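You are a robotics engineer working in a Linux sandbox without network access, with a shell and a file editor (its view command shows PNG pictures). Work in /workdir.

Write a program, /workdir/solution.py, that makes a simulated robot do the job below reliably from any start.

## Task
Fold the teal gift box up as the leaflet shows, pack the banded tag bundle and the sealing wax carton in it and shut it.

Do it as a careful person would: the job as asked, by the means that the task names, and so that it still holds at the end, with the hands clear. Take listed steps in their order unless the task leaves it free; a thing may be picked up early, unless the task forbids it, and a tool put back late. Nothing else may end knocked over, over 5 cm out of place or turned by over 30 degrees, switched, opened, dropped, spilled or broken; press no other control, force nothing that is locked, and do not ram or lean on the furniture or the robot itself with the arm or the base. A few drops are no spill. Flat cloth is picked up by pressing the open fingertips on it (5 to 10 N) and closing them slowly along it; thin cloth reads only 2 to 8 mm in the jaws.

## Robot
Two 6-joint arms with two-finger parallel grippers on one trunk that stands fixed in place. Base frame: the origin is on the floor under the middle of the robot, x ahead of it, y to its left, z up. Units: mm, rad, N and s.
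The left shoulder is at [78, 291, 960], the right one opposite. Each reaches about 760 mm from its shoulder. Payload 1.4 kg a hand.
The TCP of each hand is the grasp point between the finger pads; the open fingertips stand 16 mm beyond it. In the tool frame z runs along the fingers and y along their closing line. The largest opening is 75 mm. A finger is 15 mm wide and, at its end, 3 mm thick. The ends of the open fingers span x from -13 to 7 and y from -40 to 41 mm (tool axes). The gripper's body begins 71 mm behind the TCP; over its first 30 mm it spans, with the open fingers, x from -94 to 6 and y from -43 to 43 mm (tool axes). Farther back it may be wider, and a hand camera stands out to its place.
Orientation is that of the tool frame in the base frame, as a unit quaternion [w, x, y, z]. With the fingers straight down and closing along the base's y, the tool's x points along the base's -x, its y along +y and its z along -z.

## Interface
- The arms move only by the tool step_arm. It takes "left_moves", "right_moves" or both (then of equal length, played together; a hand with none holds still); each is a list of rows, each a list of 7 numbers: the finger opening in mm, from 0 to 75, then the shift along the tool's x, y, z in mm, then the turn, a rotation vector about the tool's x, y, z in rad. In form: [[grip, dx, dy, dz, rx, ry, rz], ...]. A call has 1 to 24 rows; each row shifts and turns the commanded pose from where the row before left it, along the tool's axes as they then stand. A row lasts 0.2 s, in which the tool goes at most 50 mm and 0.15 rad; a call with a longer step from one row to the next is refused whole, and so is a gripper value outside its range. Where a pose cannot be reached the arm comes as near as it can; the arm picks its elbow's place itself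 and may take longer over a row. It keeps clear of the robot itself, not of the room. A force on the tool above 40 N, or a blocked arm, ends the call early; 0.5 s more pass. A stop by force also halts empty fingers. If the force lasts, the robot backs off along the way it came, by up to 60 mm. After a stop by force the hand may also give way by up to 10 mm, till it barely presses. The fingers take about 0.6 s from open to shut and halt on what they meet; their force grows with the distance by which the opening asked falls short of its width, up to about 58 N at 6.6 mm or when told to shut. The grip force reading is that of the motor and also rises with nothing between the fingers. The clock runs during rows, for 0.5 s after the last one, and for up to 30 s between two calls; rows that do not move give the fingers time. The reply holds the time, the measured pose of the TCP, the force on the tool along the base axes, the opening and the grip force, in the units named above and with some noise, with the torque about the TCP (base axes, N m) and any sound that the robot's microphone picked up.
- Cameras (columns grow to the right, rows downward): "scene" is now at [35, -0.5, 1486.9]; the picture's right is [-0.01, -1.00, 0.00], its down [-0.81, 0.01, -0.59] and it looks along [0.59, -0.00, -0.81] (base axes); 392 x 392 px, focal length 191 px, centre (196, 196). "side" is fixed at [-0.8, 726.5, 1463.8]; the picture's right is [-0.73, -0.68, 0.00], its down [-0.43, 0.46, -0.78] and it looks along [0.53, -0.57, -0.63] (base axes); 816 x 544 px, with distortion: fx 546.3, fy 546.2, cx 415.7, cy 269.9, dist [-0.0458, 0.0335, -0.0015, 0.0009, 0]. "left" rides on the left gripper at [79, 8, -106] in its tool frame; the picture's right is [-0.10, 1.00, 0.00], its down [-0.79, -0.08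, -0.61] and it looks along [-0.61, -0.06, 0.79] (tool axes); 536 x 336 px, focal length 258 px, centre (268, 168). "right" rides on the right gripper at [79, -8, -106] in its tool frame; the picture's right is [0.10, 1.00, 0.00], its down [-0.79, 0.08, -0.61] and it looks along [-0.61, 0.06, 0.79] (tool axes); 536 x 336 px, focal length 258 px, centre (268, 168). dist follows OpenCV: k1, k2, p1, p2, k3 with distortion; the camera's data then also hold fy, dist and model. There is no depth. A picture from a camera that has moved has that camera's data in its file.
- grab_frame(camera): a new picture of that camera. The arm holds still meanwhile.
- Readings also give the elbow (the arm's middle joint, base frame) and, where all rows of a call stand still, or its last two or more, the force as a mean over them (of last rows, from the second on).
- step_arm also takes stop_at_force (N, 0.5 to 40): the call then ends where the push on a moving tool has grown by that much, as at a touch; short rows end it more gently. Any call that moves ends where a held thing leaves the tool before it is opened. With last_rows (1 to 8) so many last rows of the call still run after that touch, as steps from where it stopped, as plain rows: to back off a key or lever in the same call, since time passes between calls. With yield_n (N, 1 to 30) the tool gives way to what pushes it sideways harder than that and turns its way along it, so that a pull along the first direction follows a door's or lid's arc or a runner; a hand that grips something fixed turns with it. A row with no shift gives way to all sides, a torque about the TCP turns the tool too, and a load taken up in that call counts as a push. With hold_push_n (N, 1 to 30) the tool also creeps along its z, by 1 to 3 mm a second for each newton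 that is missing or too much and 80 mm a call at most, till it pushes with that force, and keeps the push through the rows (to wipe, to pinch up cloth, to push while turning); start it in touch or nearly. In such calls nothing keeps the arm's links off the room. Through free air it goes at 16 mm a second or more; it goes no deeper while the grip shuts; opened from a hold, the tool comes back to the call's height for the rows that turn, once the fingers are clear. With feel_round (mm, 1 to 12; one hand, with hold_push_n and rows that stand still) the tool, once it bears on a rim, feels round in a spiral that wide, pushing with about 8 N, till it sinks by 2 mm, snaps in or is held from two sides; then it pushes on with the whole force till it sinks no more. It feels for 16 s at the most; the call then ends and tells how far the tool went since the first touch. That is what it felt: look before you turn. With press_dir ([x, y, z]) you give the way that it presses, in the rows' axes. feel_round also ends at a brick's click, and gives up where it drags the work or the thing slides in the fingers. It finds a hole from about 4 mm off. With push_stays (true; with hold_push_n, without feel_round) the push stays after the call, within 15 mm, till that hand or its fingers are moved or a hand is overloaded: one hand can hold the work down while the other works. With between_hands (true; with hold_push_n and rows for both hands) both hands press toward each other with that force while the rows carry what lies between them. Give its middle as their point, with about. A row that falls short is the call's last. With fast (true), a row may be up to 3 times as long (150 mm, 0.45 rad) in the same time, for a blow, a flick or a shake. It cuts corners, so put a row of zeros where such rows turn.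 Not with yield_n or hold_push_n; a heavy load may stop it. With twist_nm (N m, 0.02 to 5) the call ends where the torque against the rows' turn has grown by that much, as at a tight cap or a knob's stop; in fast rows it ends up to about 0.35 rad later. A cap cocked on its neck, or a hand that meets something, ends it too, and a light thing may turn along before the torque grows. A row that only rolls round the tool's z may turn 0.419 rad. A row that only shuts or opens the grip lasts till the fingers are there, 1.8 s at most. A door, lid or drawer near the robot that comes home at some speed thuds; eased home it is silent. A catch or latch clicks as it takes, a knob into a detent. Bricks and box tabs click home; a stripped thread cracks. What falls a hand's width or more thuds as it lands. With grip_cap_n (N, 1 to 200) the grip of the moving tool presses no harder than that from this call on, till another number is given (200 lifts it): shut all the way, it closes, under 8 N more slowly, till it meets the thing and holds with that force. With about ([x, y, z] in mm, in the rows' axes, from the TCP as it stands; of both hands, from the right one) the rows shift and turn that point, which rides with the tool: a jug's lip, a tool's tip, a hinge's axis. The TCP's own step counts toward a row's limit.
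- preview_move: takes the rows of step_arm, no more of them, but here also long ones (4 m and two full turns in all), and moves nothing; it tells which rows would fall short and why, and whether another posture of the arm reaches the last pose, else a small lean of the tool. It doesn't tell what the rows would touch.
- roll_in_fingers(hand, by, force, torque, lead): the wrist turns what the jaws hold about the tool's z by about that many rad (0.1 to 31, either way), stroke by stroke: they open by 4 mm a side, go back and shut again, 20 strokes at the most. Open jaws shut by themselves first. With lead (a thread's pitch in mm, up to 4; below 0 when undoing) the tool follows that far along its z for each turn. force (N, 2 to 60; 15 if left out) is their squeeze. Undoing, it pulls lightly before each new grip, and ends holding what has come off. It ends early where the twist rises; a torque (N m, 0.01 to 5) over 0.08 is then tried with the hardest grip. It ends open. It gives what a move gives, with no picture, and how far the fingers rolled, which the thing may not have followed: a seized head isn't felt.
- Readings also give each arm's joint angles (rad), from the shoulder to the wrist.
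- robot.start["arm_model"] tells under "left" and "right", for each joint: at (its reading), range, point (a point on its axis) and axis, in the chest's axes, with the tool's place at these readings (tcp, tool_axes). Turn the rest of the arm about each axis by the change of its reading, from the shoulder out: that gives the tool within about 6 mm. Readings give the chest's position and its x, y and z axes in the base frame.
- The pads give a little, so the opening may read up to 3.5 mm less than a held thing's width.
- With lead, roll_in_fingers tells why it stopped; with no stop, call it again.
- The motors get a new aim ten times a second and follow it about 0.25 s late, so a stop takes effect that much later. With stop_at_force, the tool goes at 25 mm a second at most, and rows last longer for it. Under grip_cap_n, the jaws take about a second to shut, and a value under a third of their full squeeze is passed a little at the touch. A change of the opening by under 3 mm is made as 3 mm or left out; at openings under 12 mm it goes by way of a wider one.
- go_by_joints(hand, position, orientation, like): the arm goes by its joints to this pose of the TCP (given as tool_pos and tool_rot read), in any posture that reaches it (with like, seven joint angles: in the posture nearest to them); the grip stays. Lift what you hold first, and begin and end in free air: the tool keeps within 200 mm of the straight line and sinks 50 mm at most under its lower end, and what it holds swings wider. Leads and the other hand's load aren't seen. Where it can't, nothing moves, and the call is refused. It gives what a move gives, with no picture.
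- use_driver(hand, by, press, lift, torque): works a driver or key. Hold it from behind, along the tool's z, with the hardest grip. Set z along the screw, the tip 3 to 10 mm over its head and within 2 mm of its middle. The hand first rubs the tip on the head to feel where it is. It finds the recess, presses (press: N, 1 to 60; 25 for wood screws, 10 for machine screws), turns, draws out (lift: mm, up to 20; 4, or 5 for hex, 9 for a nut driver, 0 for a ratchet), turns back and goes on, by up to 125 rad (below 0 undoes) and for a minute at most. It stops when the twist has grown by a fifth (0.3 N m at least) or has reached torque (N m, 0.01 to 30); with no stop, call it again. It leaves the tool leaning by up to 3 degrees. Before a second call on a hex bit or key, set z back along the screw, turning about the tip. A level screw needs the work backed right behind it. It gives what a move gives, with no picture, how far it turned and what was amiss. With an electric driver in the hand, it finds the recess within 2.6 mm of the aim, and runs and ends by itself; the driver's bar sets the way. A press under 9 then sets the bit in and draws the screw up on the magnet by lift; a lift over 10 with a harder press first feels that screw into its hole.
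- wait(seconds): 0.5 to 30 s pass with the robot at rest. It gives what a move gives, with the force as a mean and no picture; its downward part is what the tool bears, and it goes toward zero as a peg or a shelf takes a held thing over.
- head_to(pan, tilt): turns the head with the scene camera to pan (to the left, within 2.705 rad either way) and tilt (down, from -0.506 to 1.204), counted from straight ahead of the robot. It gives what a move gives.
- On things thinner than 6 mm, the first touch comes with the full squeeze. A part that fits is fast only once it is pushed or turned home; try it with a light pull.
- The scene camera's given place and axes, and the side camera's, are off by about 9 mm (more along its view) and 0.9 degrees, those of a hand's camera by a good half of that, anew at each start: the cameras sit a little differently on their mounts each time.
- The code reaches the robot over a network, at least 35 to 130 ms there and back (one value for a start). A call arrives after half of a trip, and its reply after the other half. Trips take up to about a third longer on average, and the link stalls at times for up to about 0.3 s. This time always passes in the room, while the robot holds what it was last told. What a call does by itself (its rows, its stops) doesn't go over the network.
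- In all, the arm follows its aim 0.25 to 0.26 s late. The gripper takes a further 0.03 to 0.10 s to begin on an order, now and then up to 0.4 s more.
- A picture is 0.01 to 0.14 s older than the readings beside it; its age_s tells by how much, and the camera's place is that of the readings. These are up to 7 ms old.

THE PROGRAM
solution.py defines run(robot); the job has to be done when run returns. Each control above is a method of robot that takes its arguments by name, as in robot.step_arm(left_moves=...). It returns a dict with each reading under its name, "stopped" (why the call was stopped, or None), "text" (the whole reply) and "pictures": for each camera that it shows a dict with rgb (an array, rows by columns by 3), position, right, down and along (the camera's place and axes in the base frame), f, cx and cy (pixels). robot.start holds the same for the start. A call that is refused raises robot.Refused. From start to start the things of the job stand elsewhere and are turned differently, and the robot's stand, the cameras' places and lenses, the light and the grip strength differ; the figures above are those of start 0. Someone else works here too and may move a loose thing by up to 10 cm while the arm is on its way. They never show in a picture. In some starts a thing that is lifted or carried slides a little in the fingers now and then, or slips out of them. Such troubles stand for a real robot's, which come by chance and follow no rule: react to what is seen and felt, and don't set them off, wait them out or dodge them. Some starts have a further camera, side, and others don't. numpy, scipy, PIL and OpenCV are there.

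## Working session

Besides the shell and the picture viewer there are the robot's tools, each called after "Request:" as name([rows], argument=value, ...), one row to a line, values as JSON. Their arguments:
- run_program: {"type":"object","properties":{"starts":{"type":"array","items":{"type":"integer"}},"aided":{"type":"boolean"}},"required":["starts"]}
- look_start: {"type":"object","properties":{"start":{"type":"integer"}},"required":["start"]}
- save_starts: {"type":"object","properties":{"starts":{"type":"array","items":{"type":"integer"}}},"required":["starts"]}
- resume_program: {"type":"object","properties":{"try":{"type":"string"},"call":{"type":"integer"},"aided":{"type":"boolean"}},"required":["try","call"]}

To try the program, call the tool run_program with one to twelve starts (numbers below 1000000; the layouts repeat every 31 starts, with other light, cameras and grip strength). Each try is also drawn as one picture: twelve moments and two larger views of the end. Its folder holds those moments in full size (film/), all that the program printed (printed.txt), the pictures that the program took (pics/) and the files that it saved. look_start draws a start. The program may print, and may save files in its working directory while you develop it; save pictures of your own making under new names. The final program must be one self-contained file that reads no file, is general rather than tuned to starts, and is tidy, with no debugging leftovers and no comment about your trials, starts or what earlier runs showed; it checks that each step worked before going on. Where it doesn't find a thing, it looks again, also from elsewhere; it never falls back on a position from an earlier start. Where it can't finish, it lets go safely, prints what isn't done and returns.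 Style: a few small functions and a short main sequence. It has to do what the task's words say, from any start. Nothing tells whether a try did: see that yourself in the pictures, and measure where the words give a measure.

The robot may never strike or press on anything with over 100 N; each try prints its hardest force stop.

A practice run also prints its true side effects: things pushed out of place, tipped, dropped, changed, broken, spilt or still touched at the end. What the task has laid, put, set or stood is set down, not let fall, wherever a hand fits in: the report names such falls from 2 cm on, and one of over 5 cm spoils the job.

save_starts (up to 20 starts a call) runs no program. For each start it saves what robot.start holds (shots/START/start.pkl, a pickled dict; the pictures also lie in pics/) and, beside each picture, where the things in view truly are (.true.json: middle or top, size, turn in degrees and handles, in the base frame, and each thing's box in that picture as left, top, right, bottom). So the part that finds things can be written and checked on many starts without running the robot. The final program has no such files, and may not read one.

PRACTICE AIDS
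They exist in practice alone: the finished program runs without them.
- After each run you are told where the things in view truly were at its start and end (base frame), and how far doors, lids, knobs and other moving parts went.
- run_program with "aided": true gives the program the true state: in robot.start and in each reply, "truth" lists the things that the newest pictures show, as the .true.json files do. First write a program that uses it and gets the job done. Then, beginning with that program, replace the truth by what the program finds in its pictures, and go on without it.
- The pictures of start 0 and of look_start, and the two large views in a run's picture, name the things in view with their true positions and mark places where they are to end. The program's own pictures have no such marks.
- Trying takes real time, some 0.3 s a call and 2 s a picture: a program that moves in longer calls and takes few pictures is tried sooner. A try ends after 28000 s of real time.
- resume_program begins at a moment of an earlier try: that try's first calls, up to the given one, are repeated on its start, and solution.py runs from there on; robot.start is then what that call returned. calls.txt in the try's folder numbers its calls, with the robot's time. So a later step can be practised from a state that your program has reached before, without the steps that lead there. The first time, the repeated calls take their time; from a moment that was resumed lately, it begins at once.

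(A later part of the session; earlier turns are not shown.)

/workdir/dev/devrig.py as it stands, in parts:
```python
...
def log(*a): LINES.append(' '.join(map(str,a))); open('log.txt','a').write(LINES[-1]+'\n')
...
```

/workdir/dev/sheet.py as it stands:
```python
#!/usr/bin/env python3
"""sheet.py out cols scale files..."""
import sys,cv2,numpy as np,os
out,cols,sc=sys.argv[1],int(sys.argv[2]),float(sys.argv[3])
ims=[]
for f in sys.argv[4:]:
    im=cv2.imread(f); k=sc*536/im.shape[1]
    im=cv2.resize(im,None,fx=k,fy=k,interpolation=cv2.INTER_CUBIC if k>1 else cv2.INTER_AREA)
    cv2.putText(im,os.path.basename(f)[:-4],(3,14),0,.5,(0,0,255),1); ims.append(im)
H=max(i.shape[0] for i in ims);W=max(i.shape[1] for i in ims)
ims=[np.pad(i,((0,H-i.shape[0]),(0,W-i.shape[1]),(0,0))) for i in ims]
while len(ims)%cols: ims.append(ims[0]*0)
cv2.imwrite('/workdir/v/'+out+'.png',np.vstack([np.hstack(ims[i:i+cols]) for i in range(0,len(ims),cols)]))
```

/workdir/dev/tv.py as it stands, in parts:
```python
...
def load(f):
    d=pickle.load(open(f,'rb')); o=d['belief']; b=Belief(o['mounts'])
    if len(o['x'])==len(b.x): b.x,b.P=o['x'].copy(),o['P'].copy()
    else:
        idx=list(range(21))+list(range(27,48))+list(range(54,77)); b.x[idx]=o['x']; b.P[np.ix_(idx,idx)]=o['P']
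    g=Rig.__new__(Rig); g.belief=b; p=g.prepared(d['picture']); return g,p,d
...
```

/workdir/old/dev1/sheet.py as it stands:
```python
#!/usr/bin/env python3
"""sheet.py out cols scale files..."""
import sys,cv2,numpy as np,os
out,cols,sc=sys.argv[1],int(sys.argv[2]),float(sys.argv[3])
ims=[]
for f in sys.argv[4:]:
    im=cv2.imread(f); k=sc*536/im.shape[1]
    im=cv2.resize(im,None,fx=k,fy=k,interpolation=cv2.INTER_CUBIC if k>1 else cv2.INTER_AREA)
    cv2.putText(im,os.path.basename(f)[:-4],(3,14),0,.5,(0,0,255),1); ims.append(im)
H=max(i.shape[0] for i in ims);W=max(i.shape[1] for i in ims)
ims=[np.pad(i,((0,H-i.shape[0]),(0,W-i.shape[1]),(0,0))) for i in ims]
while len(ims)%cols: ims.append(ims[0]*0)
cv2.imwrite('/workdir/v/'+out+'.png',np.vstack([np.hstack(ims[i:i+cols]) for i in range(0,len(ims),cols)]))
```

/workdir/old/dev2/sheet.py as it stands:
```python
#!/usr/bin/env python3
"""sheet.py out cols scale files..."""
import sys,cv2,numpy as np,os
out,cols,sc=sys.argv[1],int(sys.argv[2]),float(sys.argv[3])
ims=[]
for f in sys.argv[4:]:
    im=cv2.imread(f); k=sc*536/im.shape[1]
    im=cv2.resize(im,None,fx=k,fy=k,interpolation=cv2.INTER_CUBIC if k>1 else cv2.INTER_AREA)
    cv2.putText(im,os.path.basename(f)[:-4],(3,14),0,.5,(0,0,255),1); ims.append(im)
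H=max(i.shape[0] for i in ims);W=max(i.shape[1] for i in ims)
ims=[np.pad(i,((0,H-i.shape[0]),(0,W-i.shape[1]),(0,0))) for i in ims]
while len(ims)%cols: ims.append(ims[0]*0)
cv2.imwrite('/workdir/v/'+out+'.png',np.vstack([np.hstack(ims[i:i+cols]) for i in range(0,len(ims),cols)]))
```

View /workdir/v/out.png

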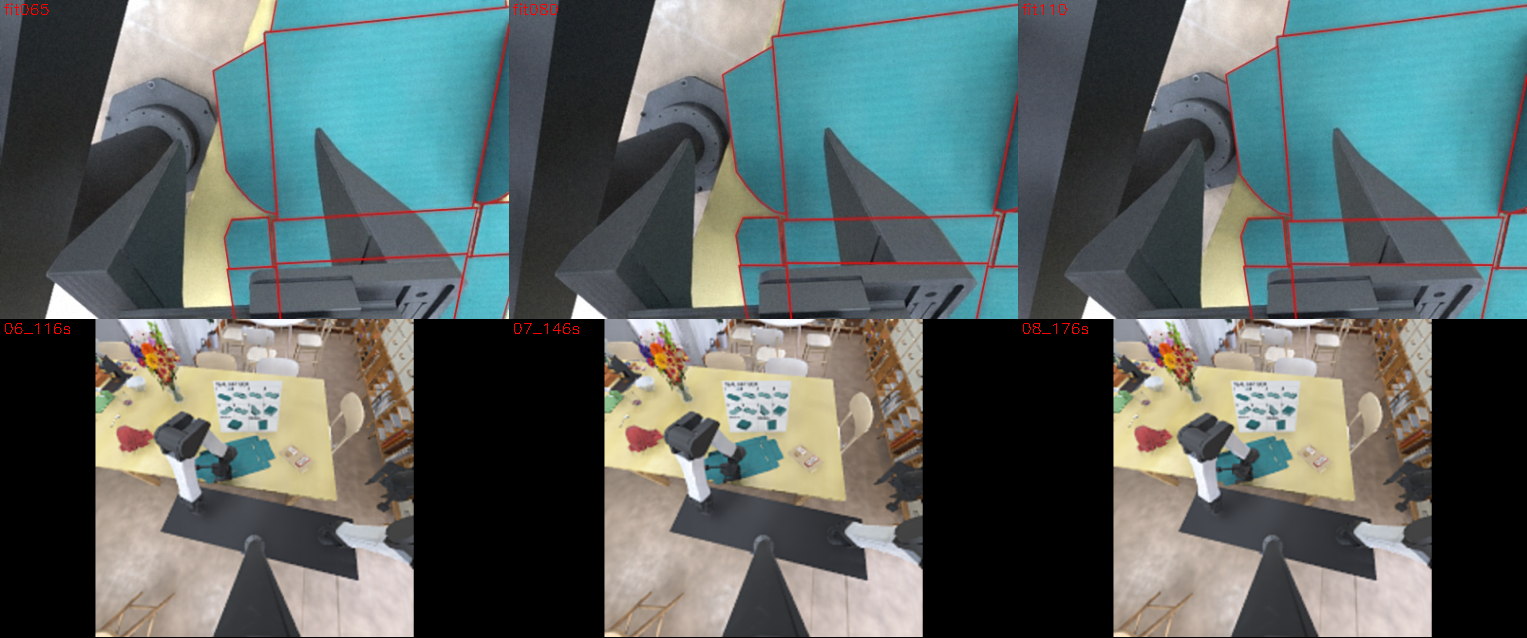

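```bash
cd /workdir; for s in 0 2 23; do echo "#$s"; sed -n '/== fold_ears/,/Traceback/p' runs/049_start$s/log.txt | grep -v "l grip\|l hold\|above+down e\|pinch_move\|Traceback" | sed -E 's/ W top:[0-9/-]+ inner:[0-9/-]+//; s/E\[[^]]*\]//' | cut -c1-130 | head -42; done
```

```text
#0
== fold_ears
169 350s SHIFT [426 203 0] -> [456 83 -18] 
177 365s look l 87/98 d[5 2 -0]  | near=76 box[448 85 -18]
  > ear_move r fl1 le0 pi-30 s0.07 c0.04 pair0.08
  > press_move l sp1 ro80 le5 to35 s0.13 c0.00 pair0.00
180 369s look r 172/233 d[-3 -6 2]  | 
184 374s   l above+down+hold e[-5 2 -2] g0/42  
185 374s look r 147/199 d[-0 -0 0]  | 
188 380s   r above+down+push+squeeze e[22 -2 8] g42/0  top=10 far=111
191 384s look r 122/153 d[-2 1 -2]  ffe:70/-1 | far=81
192 394s SHIFT [453 83 -17] -> [453 163 1] 
196 399s look l 87/114 d[2 0 -1]  ffe:65/-1 | 
204 409s look l 91/114 d[3 -0 -0]  ffe:66/-1 | near=76 box[445 164 0]
  > ear_move l fl1 le10 pi0 s0.09 c0.02 pair0.09
  > press_move r sp1 ro80 le20 to0 s0.09 c0.01 pair0.00
208 415s look l 42/49 d[3 2 0]  W ffe:66/-1 | 
211 420s   r above+down+hold e[-8 -4 -4] g0/44  near=73
212 420s look l 43/51 d[-0 -0 -0]  ffe:66/-1 | 
215 428s   l above+down+push+squeeze e[14 5 7] g24/0  far=103
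218 432s look l 92/117 d[4 -7 -0]  ffe:66/-1 fbe:88/1 | far=81
  > ear_move r fl1 le20 pi0 s0.08 c0.04 pair0.09
  > press_move l sp1 ro-40 le5 to-35 s0.12 c0.00 pair0.00
222 436s look r 144/174 d[2 3 3]  ffe:67/-1 fbe:112/1 | 
225 442s   l above+down+hold e[-5 -1 -3] g0/45  
226 442s look r 120/138 d[-0 0 0]  ffe:67/-1 fbe:111/1 | 
228 447s   r above+down+push+squeeze e[-18 -31 -6] g45/0  nfe=17 near=102 front=-3 box[448 169 2]
231 450s look r 64/95 d[-14 3 -0]  W nfe:60/5 top:32/10 inner:23/43 ffe:67/-1 fbe:111/1 | nfe=5 near=76 front=0 box[451 170 4]
  > ear_move l fl1 le0 pi15 s0.11 c0.02 pair0.09
  > press_move r sp0 ro-40 le35 to35 s0.08 c0.02 pair0.00
236 460s look l 53/54 d[3 -2 0]  W nfe:60/5 top:32/10 fbe:111/1 | 
239 466s   r above+down+hold e[-7 -3 -5] g0/44  
240 466s look l 49/50 d[0 -0 0]  W nfe:60/5 top:32/10 inner:23/43 ffe:66/-1 fbe:111/1 | 
243 472s   l above+down+push+squeeze e[1 1 -0] g26/0  near=70 nbe=159
246 476s look l 90/133 d[-1 -0 0]  W nfe:60/5 top:32/10 inner:23/43 ffe:66/-1 fbe:111/1 | nbe=88
246 476s MARK fold_ears 
== raise_front
  > front_move r al0 pi0 fl0 s0.11 c0.00 pair0.11
  > press_move l sp1 ro80 le20 to-35 s0.12 c0.01 pair0.00
250 484s look r 113/204 d[3 -3 -0]  W nfe:60/5 top:32/10 inner:23/43 ffe:66/-1 fbe:112/1 | 
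253 489s   l above+down+hold e[-10 2 -3] g0/44  
254 489s look r 79/166 BAD d[0 0 0]  W nfe:60/5 top:32/10 inner:23/43 ffe:66/-1 fbe:112/1 | 
255 489s look r 64/117 d[1 9 -0]  W nfe:60/5 top:31/10 inner:22/43 ffe:66/-1 fbe:111/1 | 
#2
== fold_ears
127 301s SHIFT [347 196 20] -> [407 76 -34] 
131 313s look l 84/105 d[-1 -2 -0]  | 
139 324s look l 64/113 d[-2 -4 0]  W near:69/78 top:30/2 inner:24/51 | near=78 box[395 74 -35]
  > ear_move r fl1 le0 pi0 s0.13 c0.00 pair0.12
  > press_move l sp2 ro-80 le20 to35 s0.12 c0.02 pair0.00
142 329s look r 45/62 d[3 -3 0]  W near:70/78 top:29/2 inner:25/51 | 
146 334s   l above+down+hold e[-13 -6 -4] g0/37  near=67
147 334s look r 50/61 d[-0 -2 0]  | 
150 340s   r above+down+push+squeeze e[22 -32 5] g46/0  near=66 front=-2 far=110 ffe=9
153 344s look r 96/133 d[2 -1 -2]  ffe:66/-0 | front=0 top=1 far=82 ffe=-0
154 352s SHIFT [399 82 -33] -> [399 122 3] 
158 355s look l 89/112 d[-1 -0 -0]  ffe:66/-0 | 
166 365s look l 41/113 BAD d[0 0 0]  W near:65/78 top:28/1 inner:26/51 ffe:66/-0 | box[395 111 1]
167 365s look l 52/115 BAD d[0 0 0]  W near:65/78 top:28/1 inner:26/51 ffe:66/-0 | 
170 371s look s 228/262 d[-5 -1 -1]  W near:65/78 | 
  > ear_move l fl1 le0 pi0 s0.13 c0.00 pair0.12
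  > press_move r sp1 ro40 le5 to0 s0.12 c0.00 pair0.00
173 375s look l 97/106 d[2 -4 0]  W near:65/78 ffe:66/-0 | 
176 381s   r above+down+hold e[-5 -1 -3] g0/40  
177 381s look l 97/106 d[-0 0 0]  W near:65/78 top:28/1 inner:25/51 ffe:66/-0 | 
180 388s   l above+down+push+squeeze e[12 5 4] g23/0  far=103 fbe=5
183 392s look l 110/153 d[7 -6 -0]  W near:65/78 top:28/1 fbe:88/2 inner:25/51 ffe:66/-0 | far=82 fbe=2 box[391 113 3]
185 406s SHIFT [393 122 4] -> [393 122 22] 
188 410s look l 48/114 BAD d[0 0 0]  W near:65/78 top:28/1 fbe:88/2 inner:25/51 ffe:66/-0 | 
189 410s look l 70/113 d[-4 5 1]  W near:73/78 top:27/1 fbe:88/2 inner:26/51 ffe:66/-0 | 
197 421s look l 73/111 d[-1 0 -1]  W top:27/1 fbe:88/2 inner:26/51 ffe:66/-0 | box[388 117 21]
  > ear_move r fl0 le0 pi0 s0.13 c0.00 pair0.13
  > press_move l sp1 ro-40 le5 to35 s0.13 c0.00 pair0.00
202 430s look r 79/88 d[1 -6 1]  ffe:66/-0 | 
205 435s   l above+down+hold e[-4 2 -4] g0/36  
206 435s look r 80/88 d[0 -0 -0]  W top:27/1 fbe:88/2 inner:26/51 ffe:66/-0 | 
209 442s   r above+down+push+squeeze e[-24 -29 -2] g42/0  near=102 nfe=20 front=-3 top=2 box[388 126 19]
212 446s look r 55/102 d[-2 -8 1]  W nfe:65/7 top:28/2 fbe:88/2 inner:27/51 ffe:66/-0 | near=81 nfe=7 front=0
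213 460s SHIFT [394 133 21] -> [394 93 -15] 
217 463s look l 64/91 d[2 1 0]  W nfe:64/7 top:27/2 fbe:88/2 inner:27/51 ffe:65/-0 | 
225 474s look l 64/92 d[3 3 -0]  W nfe:62/7 top:27/2 fbe:88/2 inner:27/51 ffe:65/-0 | near=81 box[387 90 -16]
  > ear_move l fl1 le0 pi0 s0.13 c0.00 pair0.11
  > press_move r sp1 ro40 le20 to35 s0.11 c0.01 pair0.00
229 481s look l 115/123 d[2 -0 0]  W nfe:62/7 top:27/2 fbe:88/2 | 
232 486s   r above+down+hold e[-7 -6 -1] g0/36  
233 486s look l 115/122 d[-0 -0 0]  W nfe:62/7 top:27/2 fbe:88/2 inner:27/51 ffe:65/-0 | 
#23
== fold_ears
188 385s SHIFT [497 71 17] -> [497 31 -19] 
196 400s look l 94/109 d[2 -1 -0]  W inner:24/52 top:31/3 | near=79 box[506 42 -17]
  > ear_move r fl1 le10 pi-30 s0.04 c0.07 pair0.06
  > press_move l sp1 ro80 le5 to-35 s0.12 c0.00 pair0.00
199 404s look r 170/189 d[-1 -1 1]  W inner:24/52 top:31/3 | 
203 410s   l above+down+hold e[-4 4 -5] g0/39  
204 410s look r 146/163 d[-0 -0 1]  W inner:24/52 top:31/3 | 
207 417s   r above+down+push+squeeze e[16 -10 7] g47/0  ffe=94 far=92 box[509 46 -15]
210 420s look r 155/170 d[-6 -9 -2]  W inner:24/52 top:30/3 | ffe=51 far=82
211 430s SHIFT [501 37 -16] -> [471 77 2] 
215 434s look l 80/96 d[-0 -0 0]  W inner:24/52 top:30/3 | 
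223 443s look l 85/98 d[1 0 -0]  W inner:24/52 top:30/3 | near=79 box[482 81 3]
  > ear_move l fl1 le20 pi0 s0.06 c0.04 pair0.07
  > press_move r sp1 ro-40 le35 to-35 s0.10 c0.02 pair0.00
227 449s look l 24/28 d[-1 1 0]   | 
230 454s   r above+down+hold e[-7 -5 -3] g0/39  
231 454s look l 22/27 d[-1 -0 -0]  W inner:24/52 top:30/3 | 
234 461s   l above+down+push+squeeze e[-2 3 0] g29/0  fbe=160 far=76
237 465s look l 78/81 d[-0 -2 -0]  W inner:24/52 top:30/3 | fbe=89 far=79
  > ear_move r fl1 le10 pi0 s0.11 c0.02 pair0.10
  > press_move l sp1 ro0 le20 to-35 s0.10 c0.01 pair0.00
241 470s look r 123/141 d[6 2 2]  W inner:25/52 top:30/3 | 
244 475s   l above+down+hold e[-5 2 -3] g0/38  
245 475s look r 108/121 d[-0 0 0]  W inner:26/52 top:30/3 | 
247 481s   r above+down+push+squeeze e[-26 -31 -4] g45/0  nfe=9 front=-2 near=108
250 484s look r 92/121 d[-9 4 -1]  W nfe:72/0 inner:26/52 top:29/2 | nfe=0 front=0 near=79 box[487 82 5]
  > ear_move l fl0 le10 pi-15 s0.09 c0.04 pair0.09
  > press_move r sp0 ro-40 le35 to35 s0.09 c0.02 pair0.00
255 491s look l 111/135 d[2 -1 1]  W nfe:71/0 top:29/2 | 
258 497s   r above+down+hold e[-6 -4 -6] g0/36  
259 497s look l 107/124 d[-0 0 0]  W nfe:71/0 inner:26/52 top:29/2 | 
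262 504s   l above+down+push+squeeze e[-15 11 -7] g22/0  near=95
265 508s look l 37/167 BAD d[0 0 0]  W nbe:88/1 nfe:71/0 inner:26/52 top:29/2 | near=79 box[499 81 -2]
266 508s look l 96/138 d[-22 -12 -1]  W nbe:85/1 nfe:68/0 inner:26/52 top:28/2 | 
266 508s MARK fold_ears 
268 517s SHIFT [493 75 -3] -> [493 35 -21] 
271 519s look l 67/80 d[1 1 0]  W nbe:86/1 nfe:60/0 inner:26/52 top:28/2 | 
```

```bash
cd /workdir; python3 dev/sheet.py out 3 .95 runs/049_start0/d188* runs/049_start0/d215* runs/049_start2/d150* runs/049_start2/d180* runs/049_start2/d209* runs/049_start23/d247*
```

```text
(no output)
```

View /workdir/v/out.png

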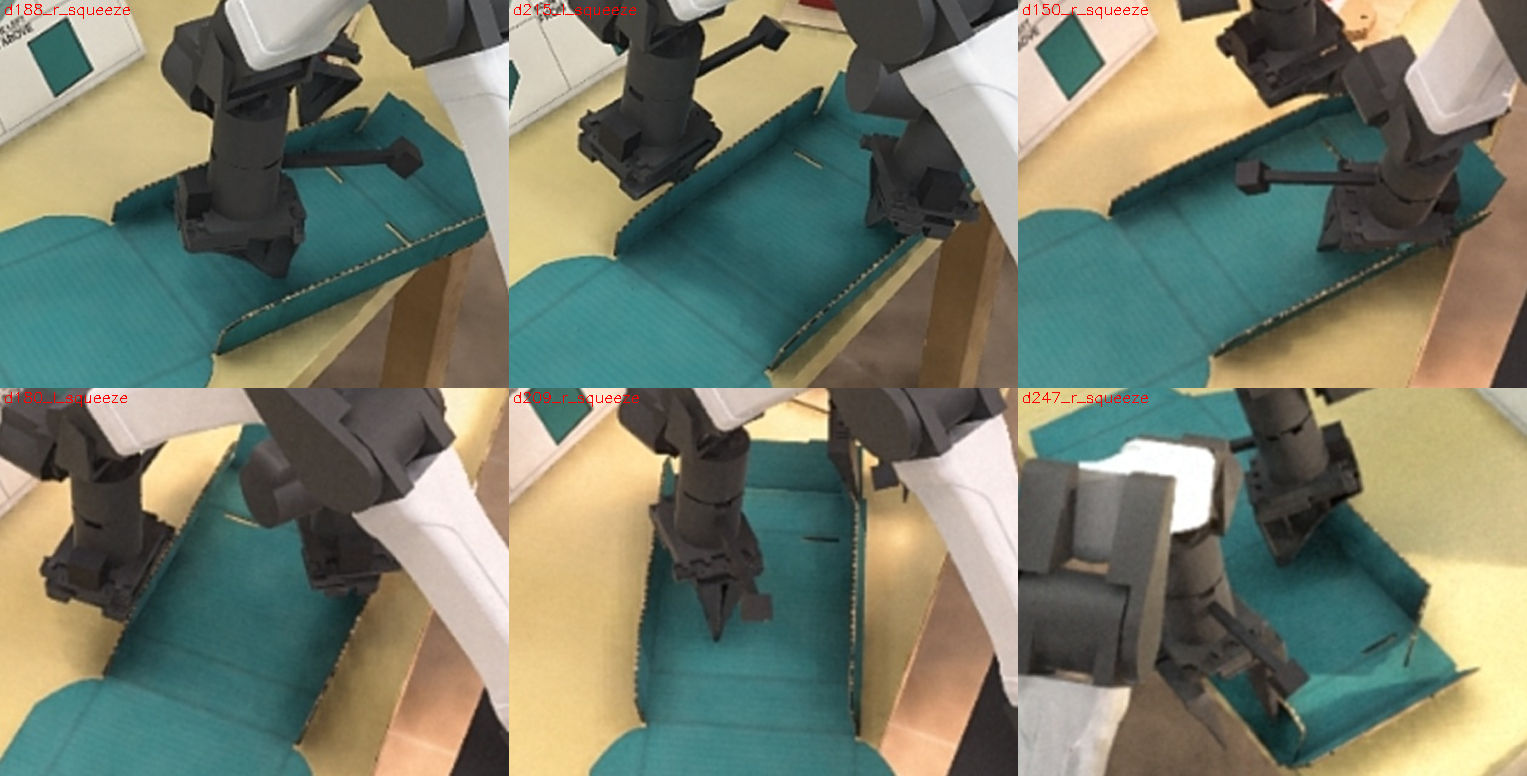

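```bash
cd /workdir; grep -n -B12 -A3 "near=64" runs/049_start2/log.txt | cut -c1-120; grep -n -B10 -A2 "fw=72" runs/049_start7/log.txt | cut -c1-120; sed -n '/== crease_lid/,$p' runs/049_start7/log.txt | cut -c1-120; python3 - <<'E'
import pickle
for d,n,r in (('runs/049_start2','near',range(84,100)),('runs/049_start7','far wing',range(44,80))):
    L=pickle.load(open(d+'/log.pkl','rb')); print([(c[0],round(c[4].get(n,0))) for c in L if c[0] in r])
E
```

```text
75-85 194s   l fold+more+free e[1 -0 -2] g75/0  near=76
76-86 194s look l 101/110 d[1 -1 -0] E[3 6 1]  | 
77-  > fold_move l al0 pi0 fl1 le0 s0.14 c0.00 pair0.14
78-87 196s   l above+land e[-2 1 -3] g75/0  
79-89 205s   l fold+more+free e[2 -0 0] g75/0  near=81
80-90 205s look l 107/116 d[-0 1 -0] E[3 5 1]  | 
81-90 205s MARK fold 
82-== fold top
83-  > fold_move l al-15 pi0 fl0 le0 s0.12 c0.01 pair0.12
84-94 210s look l 69/72 d[1 -0 0] E[2 5 1]  | 
85-95 213s   l above+land e[-5 -5 -2] g66/0  
86-96 218s   l grip e[-5 -8 -3] g55/12  box[373 112 19]
87:98 225s   l fold+free e[1 -0 1] g75/0  near=64 inner=9 box[371 137 19]
88-99 225s look l 54/69 d[2 -19 -0]  W near:80/64 top:-11/-1 | 
89-  > fold_move l al15 pi10 fl0 le0 s0.10 c0.03 pair0.10
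90-100 228s   l above+land e[-8 -6 -1] g66/0  
53-  > fold_move l al0 pi-20 fl1 le0 s0.10 c0.04 pair0.10
54-66 128s   l above+land e[-3 -8 -5] g75/0  
55-68 137s   l fold+more+free e[1 -0 1] g75/0  nw=91
56-69 137s look l 87/94 d[-0 -1 -0] E[-16 3 1]  | 
57-69 137s MARK fold 
58-== fold flap
59-  > fold_move l al0 pi10 fl0 le0 s0.12 c0.02 pair0.12
60-73 142s look l 69/77 d[-1 -2 0] E[-16 5 1]  | 
61-74 145s   l above+land e[4 7 -3] g66/0  
62-75 150s   l grip e[3 10 -4] g55/9  
63:77 156s   l fold+free e[-2 -0 0] g75/0  flap=7 fw=72
64-78 156s look l 55/74 d[3 1 0] E[-15 7 1] W fw:92/72 | 
65-  > fold_move l al0 pi10 fl0 le0 s0.12 c0.02 pair0.12
== crease_lid
  > crease_move l pi0 fl0 s0.10 c0.00 pair0.05
  > press_move r sp1 ro-80 le48 to35 s0.06 c0.03 pair0.00
105 213s look l 133/181 d[4 9 -1] E[-11 3 1] W fw:82/72 | 
108 219s   r above+down+hold e[-5 2 1] g0/44  
109 219s look l 109/156 d[1 -0 -0] E[-11 3 1] W fw:82/72 | 
111 221s   l above+down e[1 -2 1] g36/0  
112 224s   l grip e[-1 0 -2] g2/26  flap=62
114 232s   l swing+free e[-1 -0 2] g40/0  lid=28 flap=59
116 233s look l 88/93 d[1 -3 0] E[-11 6 0] W back:6/-0 lid:21/28 fw:80/72 | 
116 233s MARK crease_lid 
[(84, 137), (85, 76), (86, 76), (87, 76), (88, 140), (89, 81), (90, 81), (91, 81), (92, 81), (93, 81), (94, 81), (95, 81), (96, 81), (97, 64), (98, 64), (99, 64)]
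[(44, 81), (45, 60), (46, 60), (47, 60), (48, 60), (49, 166), (50, 92), (51, 92), (52, 92), (53, 92), (54, 92), (55, 92), (56, 92), (57, 92), (58, 92), (59, 92), (60, 92), (61, 92), (62, 92), (63, 92), (64, 92), (65, 92), (66, 92), (67, 92), (68, 92), (69, 92), (70, 92), (71, 92), (72, 92), (73, 92), (74, 92), (75, 92), (76, 72), (77, 72), (78, 72), (79, 72)]
```

```bash
cd /workdir; for s in 14 5; do echo "#$s"; sed -n '/== pack/,$p' runs/049_start$s/log.txt | cut -c1-130 | head -44; done
```

```text
#14
== pack
  > press_move l sp1 ro40 le5 to-35 s0.13 c0.00 pair0.00
31 40s SHIFT [492 112 6] -> [432 72 6] 
34 44s look l 159/194 d[1 -1 -0] E[-8 5 1]  | 
36 46s   l above+down+hold e[-7 3 -5] g0/37  
39 50s look l 158/210 d[-20 -5 -2] E[-9 4 2]  | box[463 86 6]
  > plan_transfer r fl0 sk0 ti-12 pi-40 s0.02 c0.07 pair0.00
  > put_move r sl1 tu0 ti-12 pi-40 s0.11 c0.00 pair0.00
45 59s locate carton r 0.20 [651 -118 74] true[653 -127 764 73] 
47 61s   r above+down e[-1 -0 1] g66/0  
48 64s   r grip e[-2 0 -4] g42/12  
50 65s   r lift e[-4 -1 -8] g42/11  carton[650 -127 824 73]
52 68s look r 153/192 d[-4 -3 -1] E[-8 5 1]  | carton[417 81 820 96]
54 71s   r above+down e[-5 -1 -2] g42/11  carton[422 85 761 96]
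56 72s look r 186/191 d[-1 1 0] E[-6 5 1]  | 
57 72s locate carton r 0.33 [415 96 97] true[422 85 761 96] 
  > plan_transfer r fl0 sk0 ti-7 pi-40 s-0.96 c0.05 pair0.00
  > put_move r sl0 tu0 ti-7 pi-40 s0.10 c0.00 pair0.00
  > draw_nearer r le50 ro-90 s0.05 c0.03 pair0.05
61 84s   r above+down+draw+free e[-0 -2 -2] g0/43  bundle[742 -152 764 77] board[697 -139 753 76]
  > plan_transfer r fl0 sk0 ti-7 pi-40 s-0.96 c0.05 pair0.00
  > put_move r sl0 tu0 ti-7 pi-40 s0.10 c0.00 pair0.00
  > draw_nearer r le50 ro90 s0.05 c0.03 pair0.05
65 95s   r above+down+draw+free e[1 -3 -3] g0/40  bundle[737 -155 764 76]
  > plan_transfer r fl0 sk0 ti-7 pi-40 s-0.95 c0.05 pair0.00
  > put_move r sl0 tu0 ti-7 pi-40 s0.10 c0.00 pair0.00
  > draw_nearer r le45 ro90 s0.06 c0.02 pair0.06
69 106s   r above+down+draw+free e[0 -1 -4] g0/43  bundle[681 -170 764 75]
  > plan_transfer r fl0 sk-15 ti-12 pi-40 s-0.01 c0.10 pair0.00
  > put_move r sl0 tu0 ti-12 pi-40 s0.10 c0.00 pair0.00
74 114s locate bundle r 0.22 [674 -173 74] true[681 -170 764 75] 
76 116s   r above+down e[-2 -2 -1] g75/0  
77 119s   r grip e[-1 -1 -2] g48/13  bundle[681 -172 764 65] board[693 -140 753 75]
79 121s   r lift e[-4 -2 -10] g48/13  bundle[677 -172 819 65]
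81 123s look r 131/180 d[-0 -1 -1] E[-6 6 1]  | bundle[494 102 817 104]
83 126s   r above+down e[-3 -0 -1] g48/13  bundle[494 104 761 104]
85 128s look r 177/182 d[-0 1 0] E[-6 5 1]  | 
86 128s locate bundle r 0.36 [489 103 105] true[494 104 761 104] 
86 128s MARK pack 
#5
== pack
  > plan_transfer r fl0 sk0 ti12 pi-40 s0.07 c0.07 pair0.00
  > put_move r sl3 tu0 ti12 pi-40 s-0.00 c0.00 pair0.00
34 43s locate bundle r 0.24 [384 -111 52] true[375 -126 764 -130] 
36 45s   r above+down e[-0 0 -0] g72/0  
37 50s   r grip e[5 -0 3] g1/0  bundle[359 -108 764 -127]
  > plan_transfer r fl0 sk0 ti12 pi-40 s0.07 c0.07 pair0.00
  > put_move r sl3 tu0 ti12 pi-40 s-0.00 c0.00 pair0.00
44 60s locate bundle r 0.27 [369 -94 54] true[359 -108 764 -127] 
46 62s   r above+down e[-0 0 -2] g72/0  
47 68s   r grip e[8 -1 3] g0/17  bundle[347 -92 764 -124]
  > plan_transfer r fl0 sk0 ti12 pi-40 s0.07 c0.07 pair0.00
  > put_move r sl3 tu0 ti12 pi-40 s-0.00 c0.00 pair0.00
54 78s locate bundle r 0.23 [355 -77 58] true[347 -92 764 -124] 
56 80s   r above+down e[-1 1 -2] g72/0  
57 82s   r grip e[-2 1 -3] g48/7  
   !58 stopped: stopped in row 3 (right hand): the held thing left the tool; the commanded pose 
59 84s   r lift e[3 0 -42] g20/0  bundle[343 -90 764 -123]
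  > plan_transfer r fl0 sk0 ti12 pi-40 s0.07 c0.07 pair0.00
  > put_move r sl3 tu0 ti12 pi-40 s-0.00 c0.00 pair0.00
66 95s locate bundle r 0.24 [377 -81 64] true[370 -96 764 -117] bundle[370 -96 764 -117]
68 97s   r above+down e[-1 -0 -0] g72/0  
69 102s   r grip e[5 -1 3] g0/28  bundle[353 -82 764 -115]
  > plan_transfer r fl0 sk0 ti12 pi-40 s0.07 c0.07 pair0.00
  > put_move r sl3 tu0 ti12 pi-40 s-0.00 c0.00 pair0.00
76 112s locate bundle r 0.23 [359 -67 66] true[353 -82 764 -115] 
78 114s   r above+down e[-0 -0 1] g72/0  
79 119s   r grip e[5 -1 3] g0/44  bundle[334 -70 764 -114]
  > plan_transfer r fl0 sk0 ti12 pi-40 s0.07 c0.07 pair0.00
  > put_move r sl3 tu0 ti12 pi-40 s-0.00 c0.00 pair0.00
86 130s locate bundle r 0.19 [335 -55 74] true[330 -69 762 -115] bundle[330 -69 762 -115]
88 132s   r above+down e[-1 -0 0] g72/0  
89 138s   r grip e[-1 -0 -1] g0/8  bundle[313 -60 758 -119]
  > plan_transfer r fl0 sk0 ti12 pi-40 s0.07 c0.07 pair0.00
  > put_move r sl3 tu0 ti12 pi-40 s-0.00 c0.00 pair0.00
96 148s locate bundle r 0.23 [315 -51 62] true[313 -60 758 -119] 
98 150s   r above+down e[-2 -1 -1] g72/0  
99 156s   r grip e[-2 -1 -1] g0/0  bundle[295 -47 758 -129]
  > plan_transfer r fl0 sk15 ti12 pi-40 s0.04 c0.10 pair0.00
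  > put_move r sl3 tu0 ti12 pi-40 s-0.00 c0.00 pair0.00
106 167s locate bundle r 0.21 [301 -42 54] true[295 -47 758 -129] 
108 169s   r above+down e[-1 -1 -1] g75/0  
109 174s   r grip e[-2 -1 -2] g0/0  bundle[281 -36 758 -134]
111 177s TROUBLE the sealing wax carton and the banded tag bundle could not be put in 
```

```bash
cd /workdir; wc -l src/*.py dev/*.py
```

```text
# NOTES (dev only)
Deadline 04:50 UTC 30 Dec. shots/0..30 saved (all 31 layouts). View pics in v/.
   198 src/a_geo.py
    89 src/b_box.py
   278 src/c_see.py
   281 src/d_move.py
    99 src/e_find.py
   267 src/f_plan.py
   153 src/g_fold.py
   124 src/h_front.py
   182 src/i_pack.py
   149 src/j_shut.py
    91 src/k_main.py
    15 dev/an3.py
    21 dev/an3b.py
    26 dev/an3c.py
    16 dev/an4.py
    22 dev/an_land.py
    36 dev/avg.py
    17 dev/body.py
    27 dev/body2.py
    14 dev/body3.py
    12 dev/body4.py
    52 dev/devlib.py
   118 dev/devrig.py
     3 dev/dump.py
    16 dev/e1.py
    15 dev/e10.py
    15 dev/e11.py
    25 dev/e2.py
    21 dev/e3.py
    25 dev/e4.py
    24 dev/e5.py
    25 dev/e6.py
    29 dev/e7.py
    37 dev/e8.py
    24 dev/e9.py
    17 dev/edge.py
    54 dev/fake.py
    50 dev/fing.py
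    63 dev/fit.py
    21 dev/fs.py
    42 dev/kin.py
    19 dev/land.py
    18 dev/lay.py
    51 dev/model.py
    24 dev/mount.py
     3 dev/o.py
     4 dev/off.py
   113 dev/ops0.py
   117 dev/ops1.py
    70 dev/ops2.py
    90 dev/ops3.py
    39 dev/ops4.py
     5 dev/p1.py
    19 dev/raw.py
    19 dev/reach1.py
    13 dev/sheet.py
     9 dev/t1.py
    22 dev/ti.py
     5 dev/top.py
    30 dev/tv.py
    78 dev/vrig.py
    87 dev/x1.py
    27 dev/x2.py
    15 dev/x3.py
    87 dev/x_tuck.py
  3757 total
```

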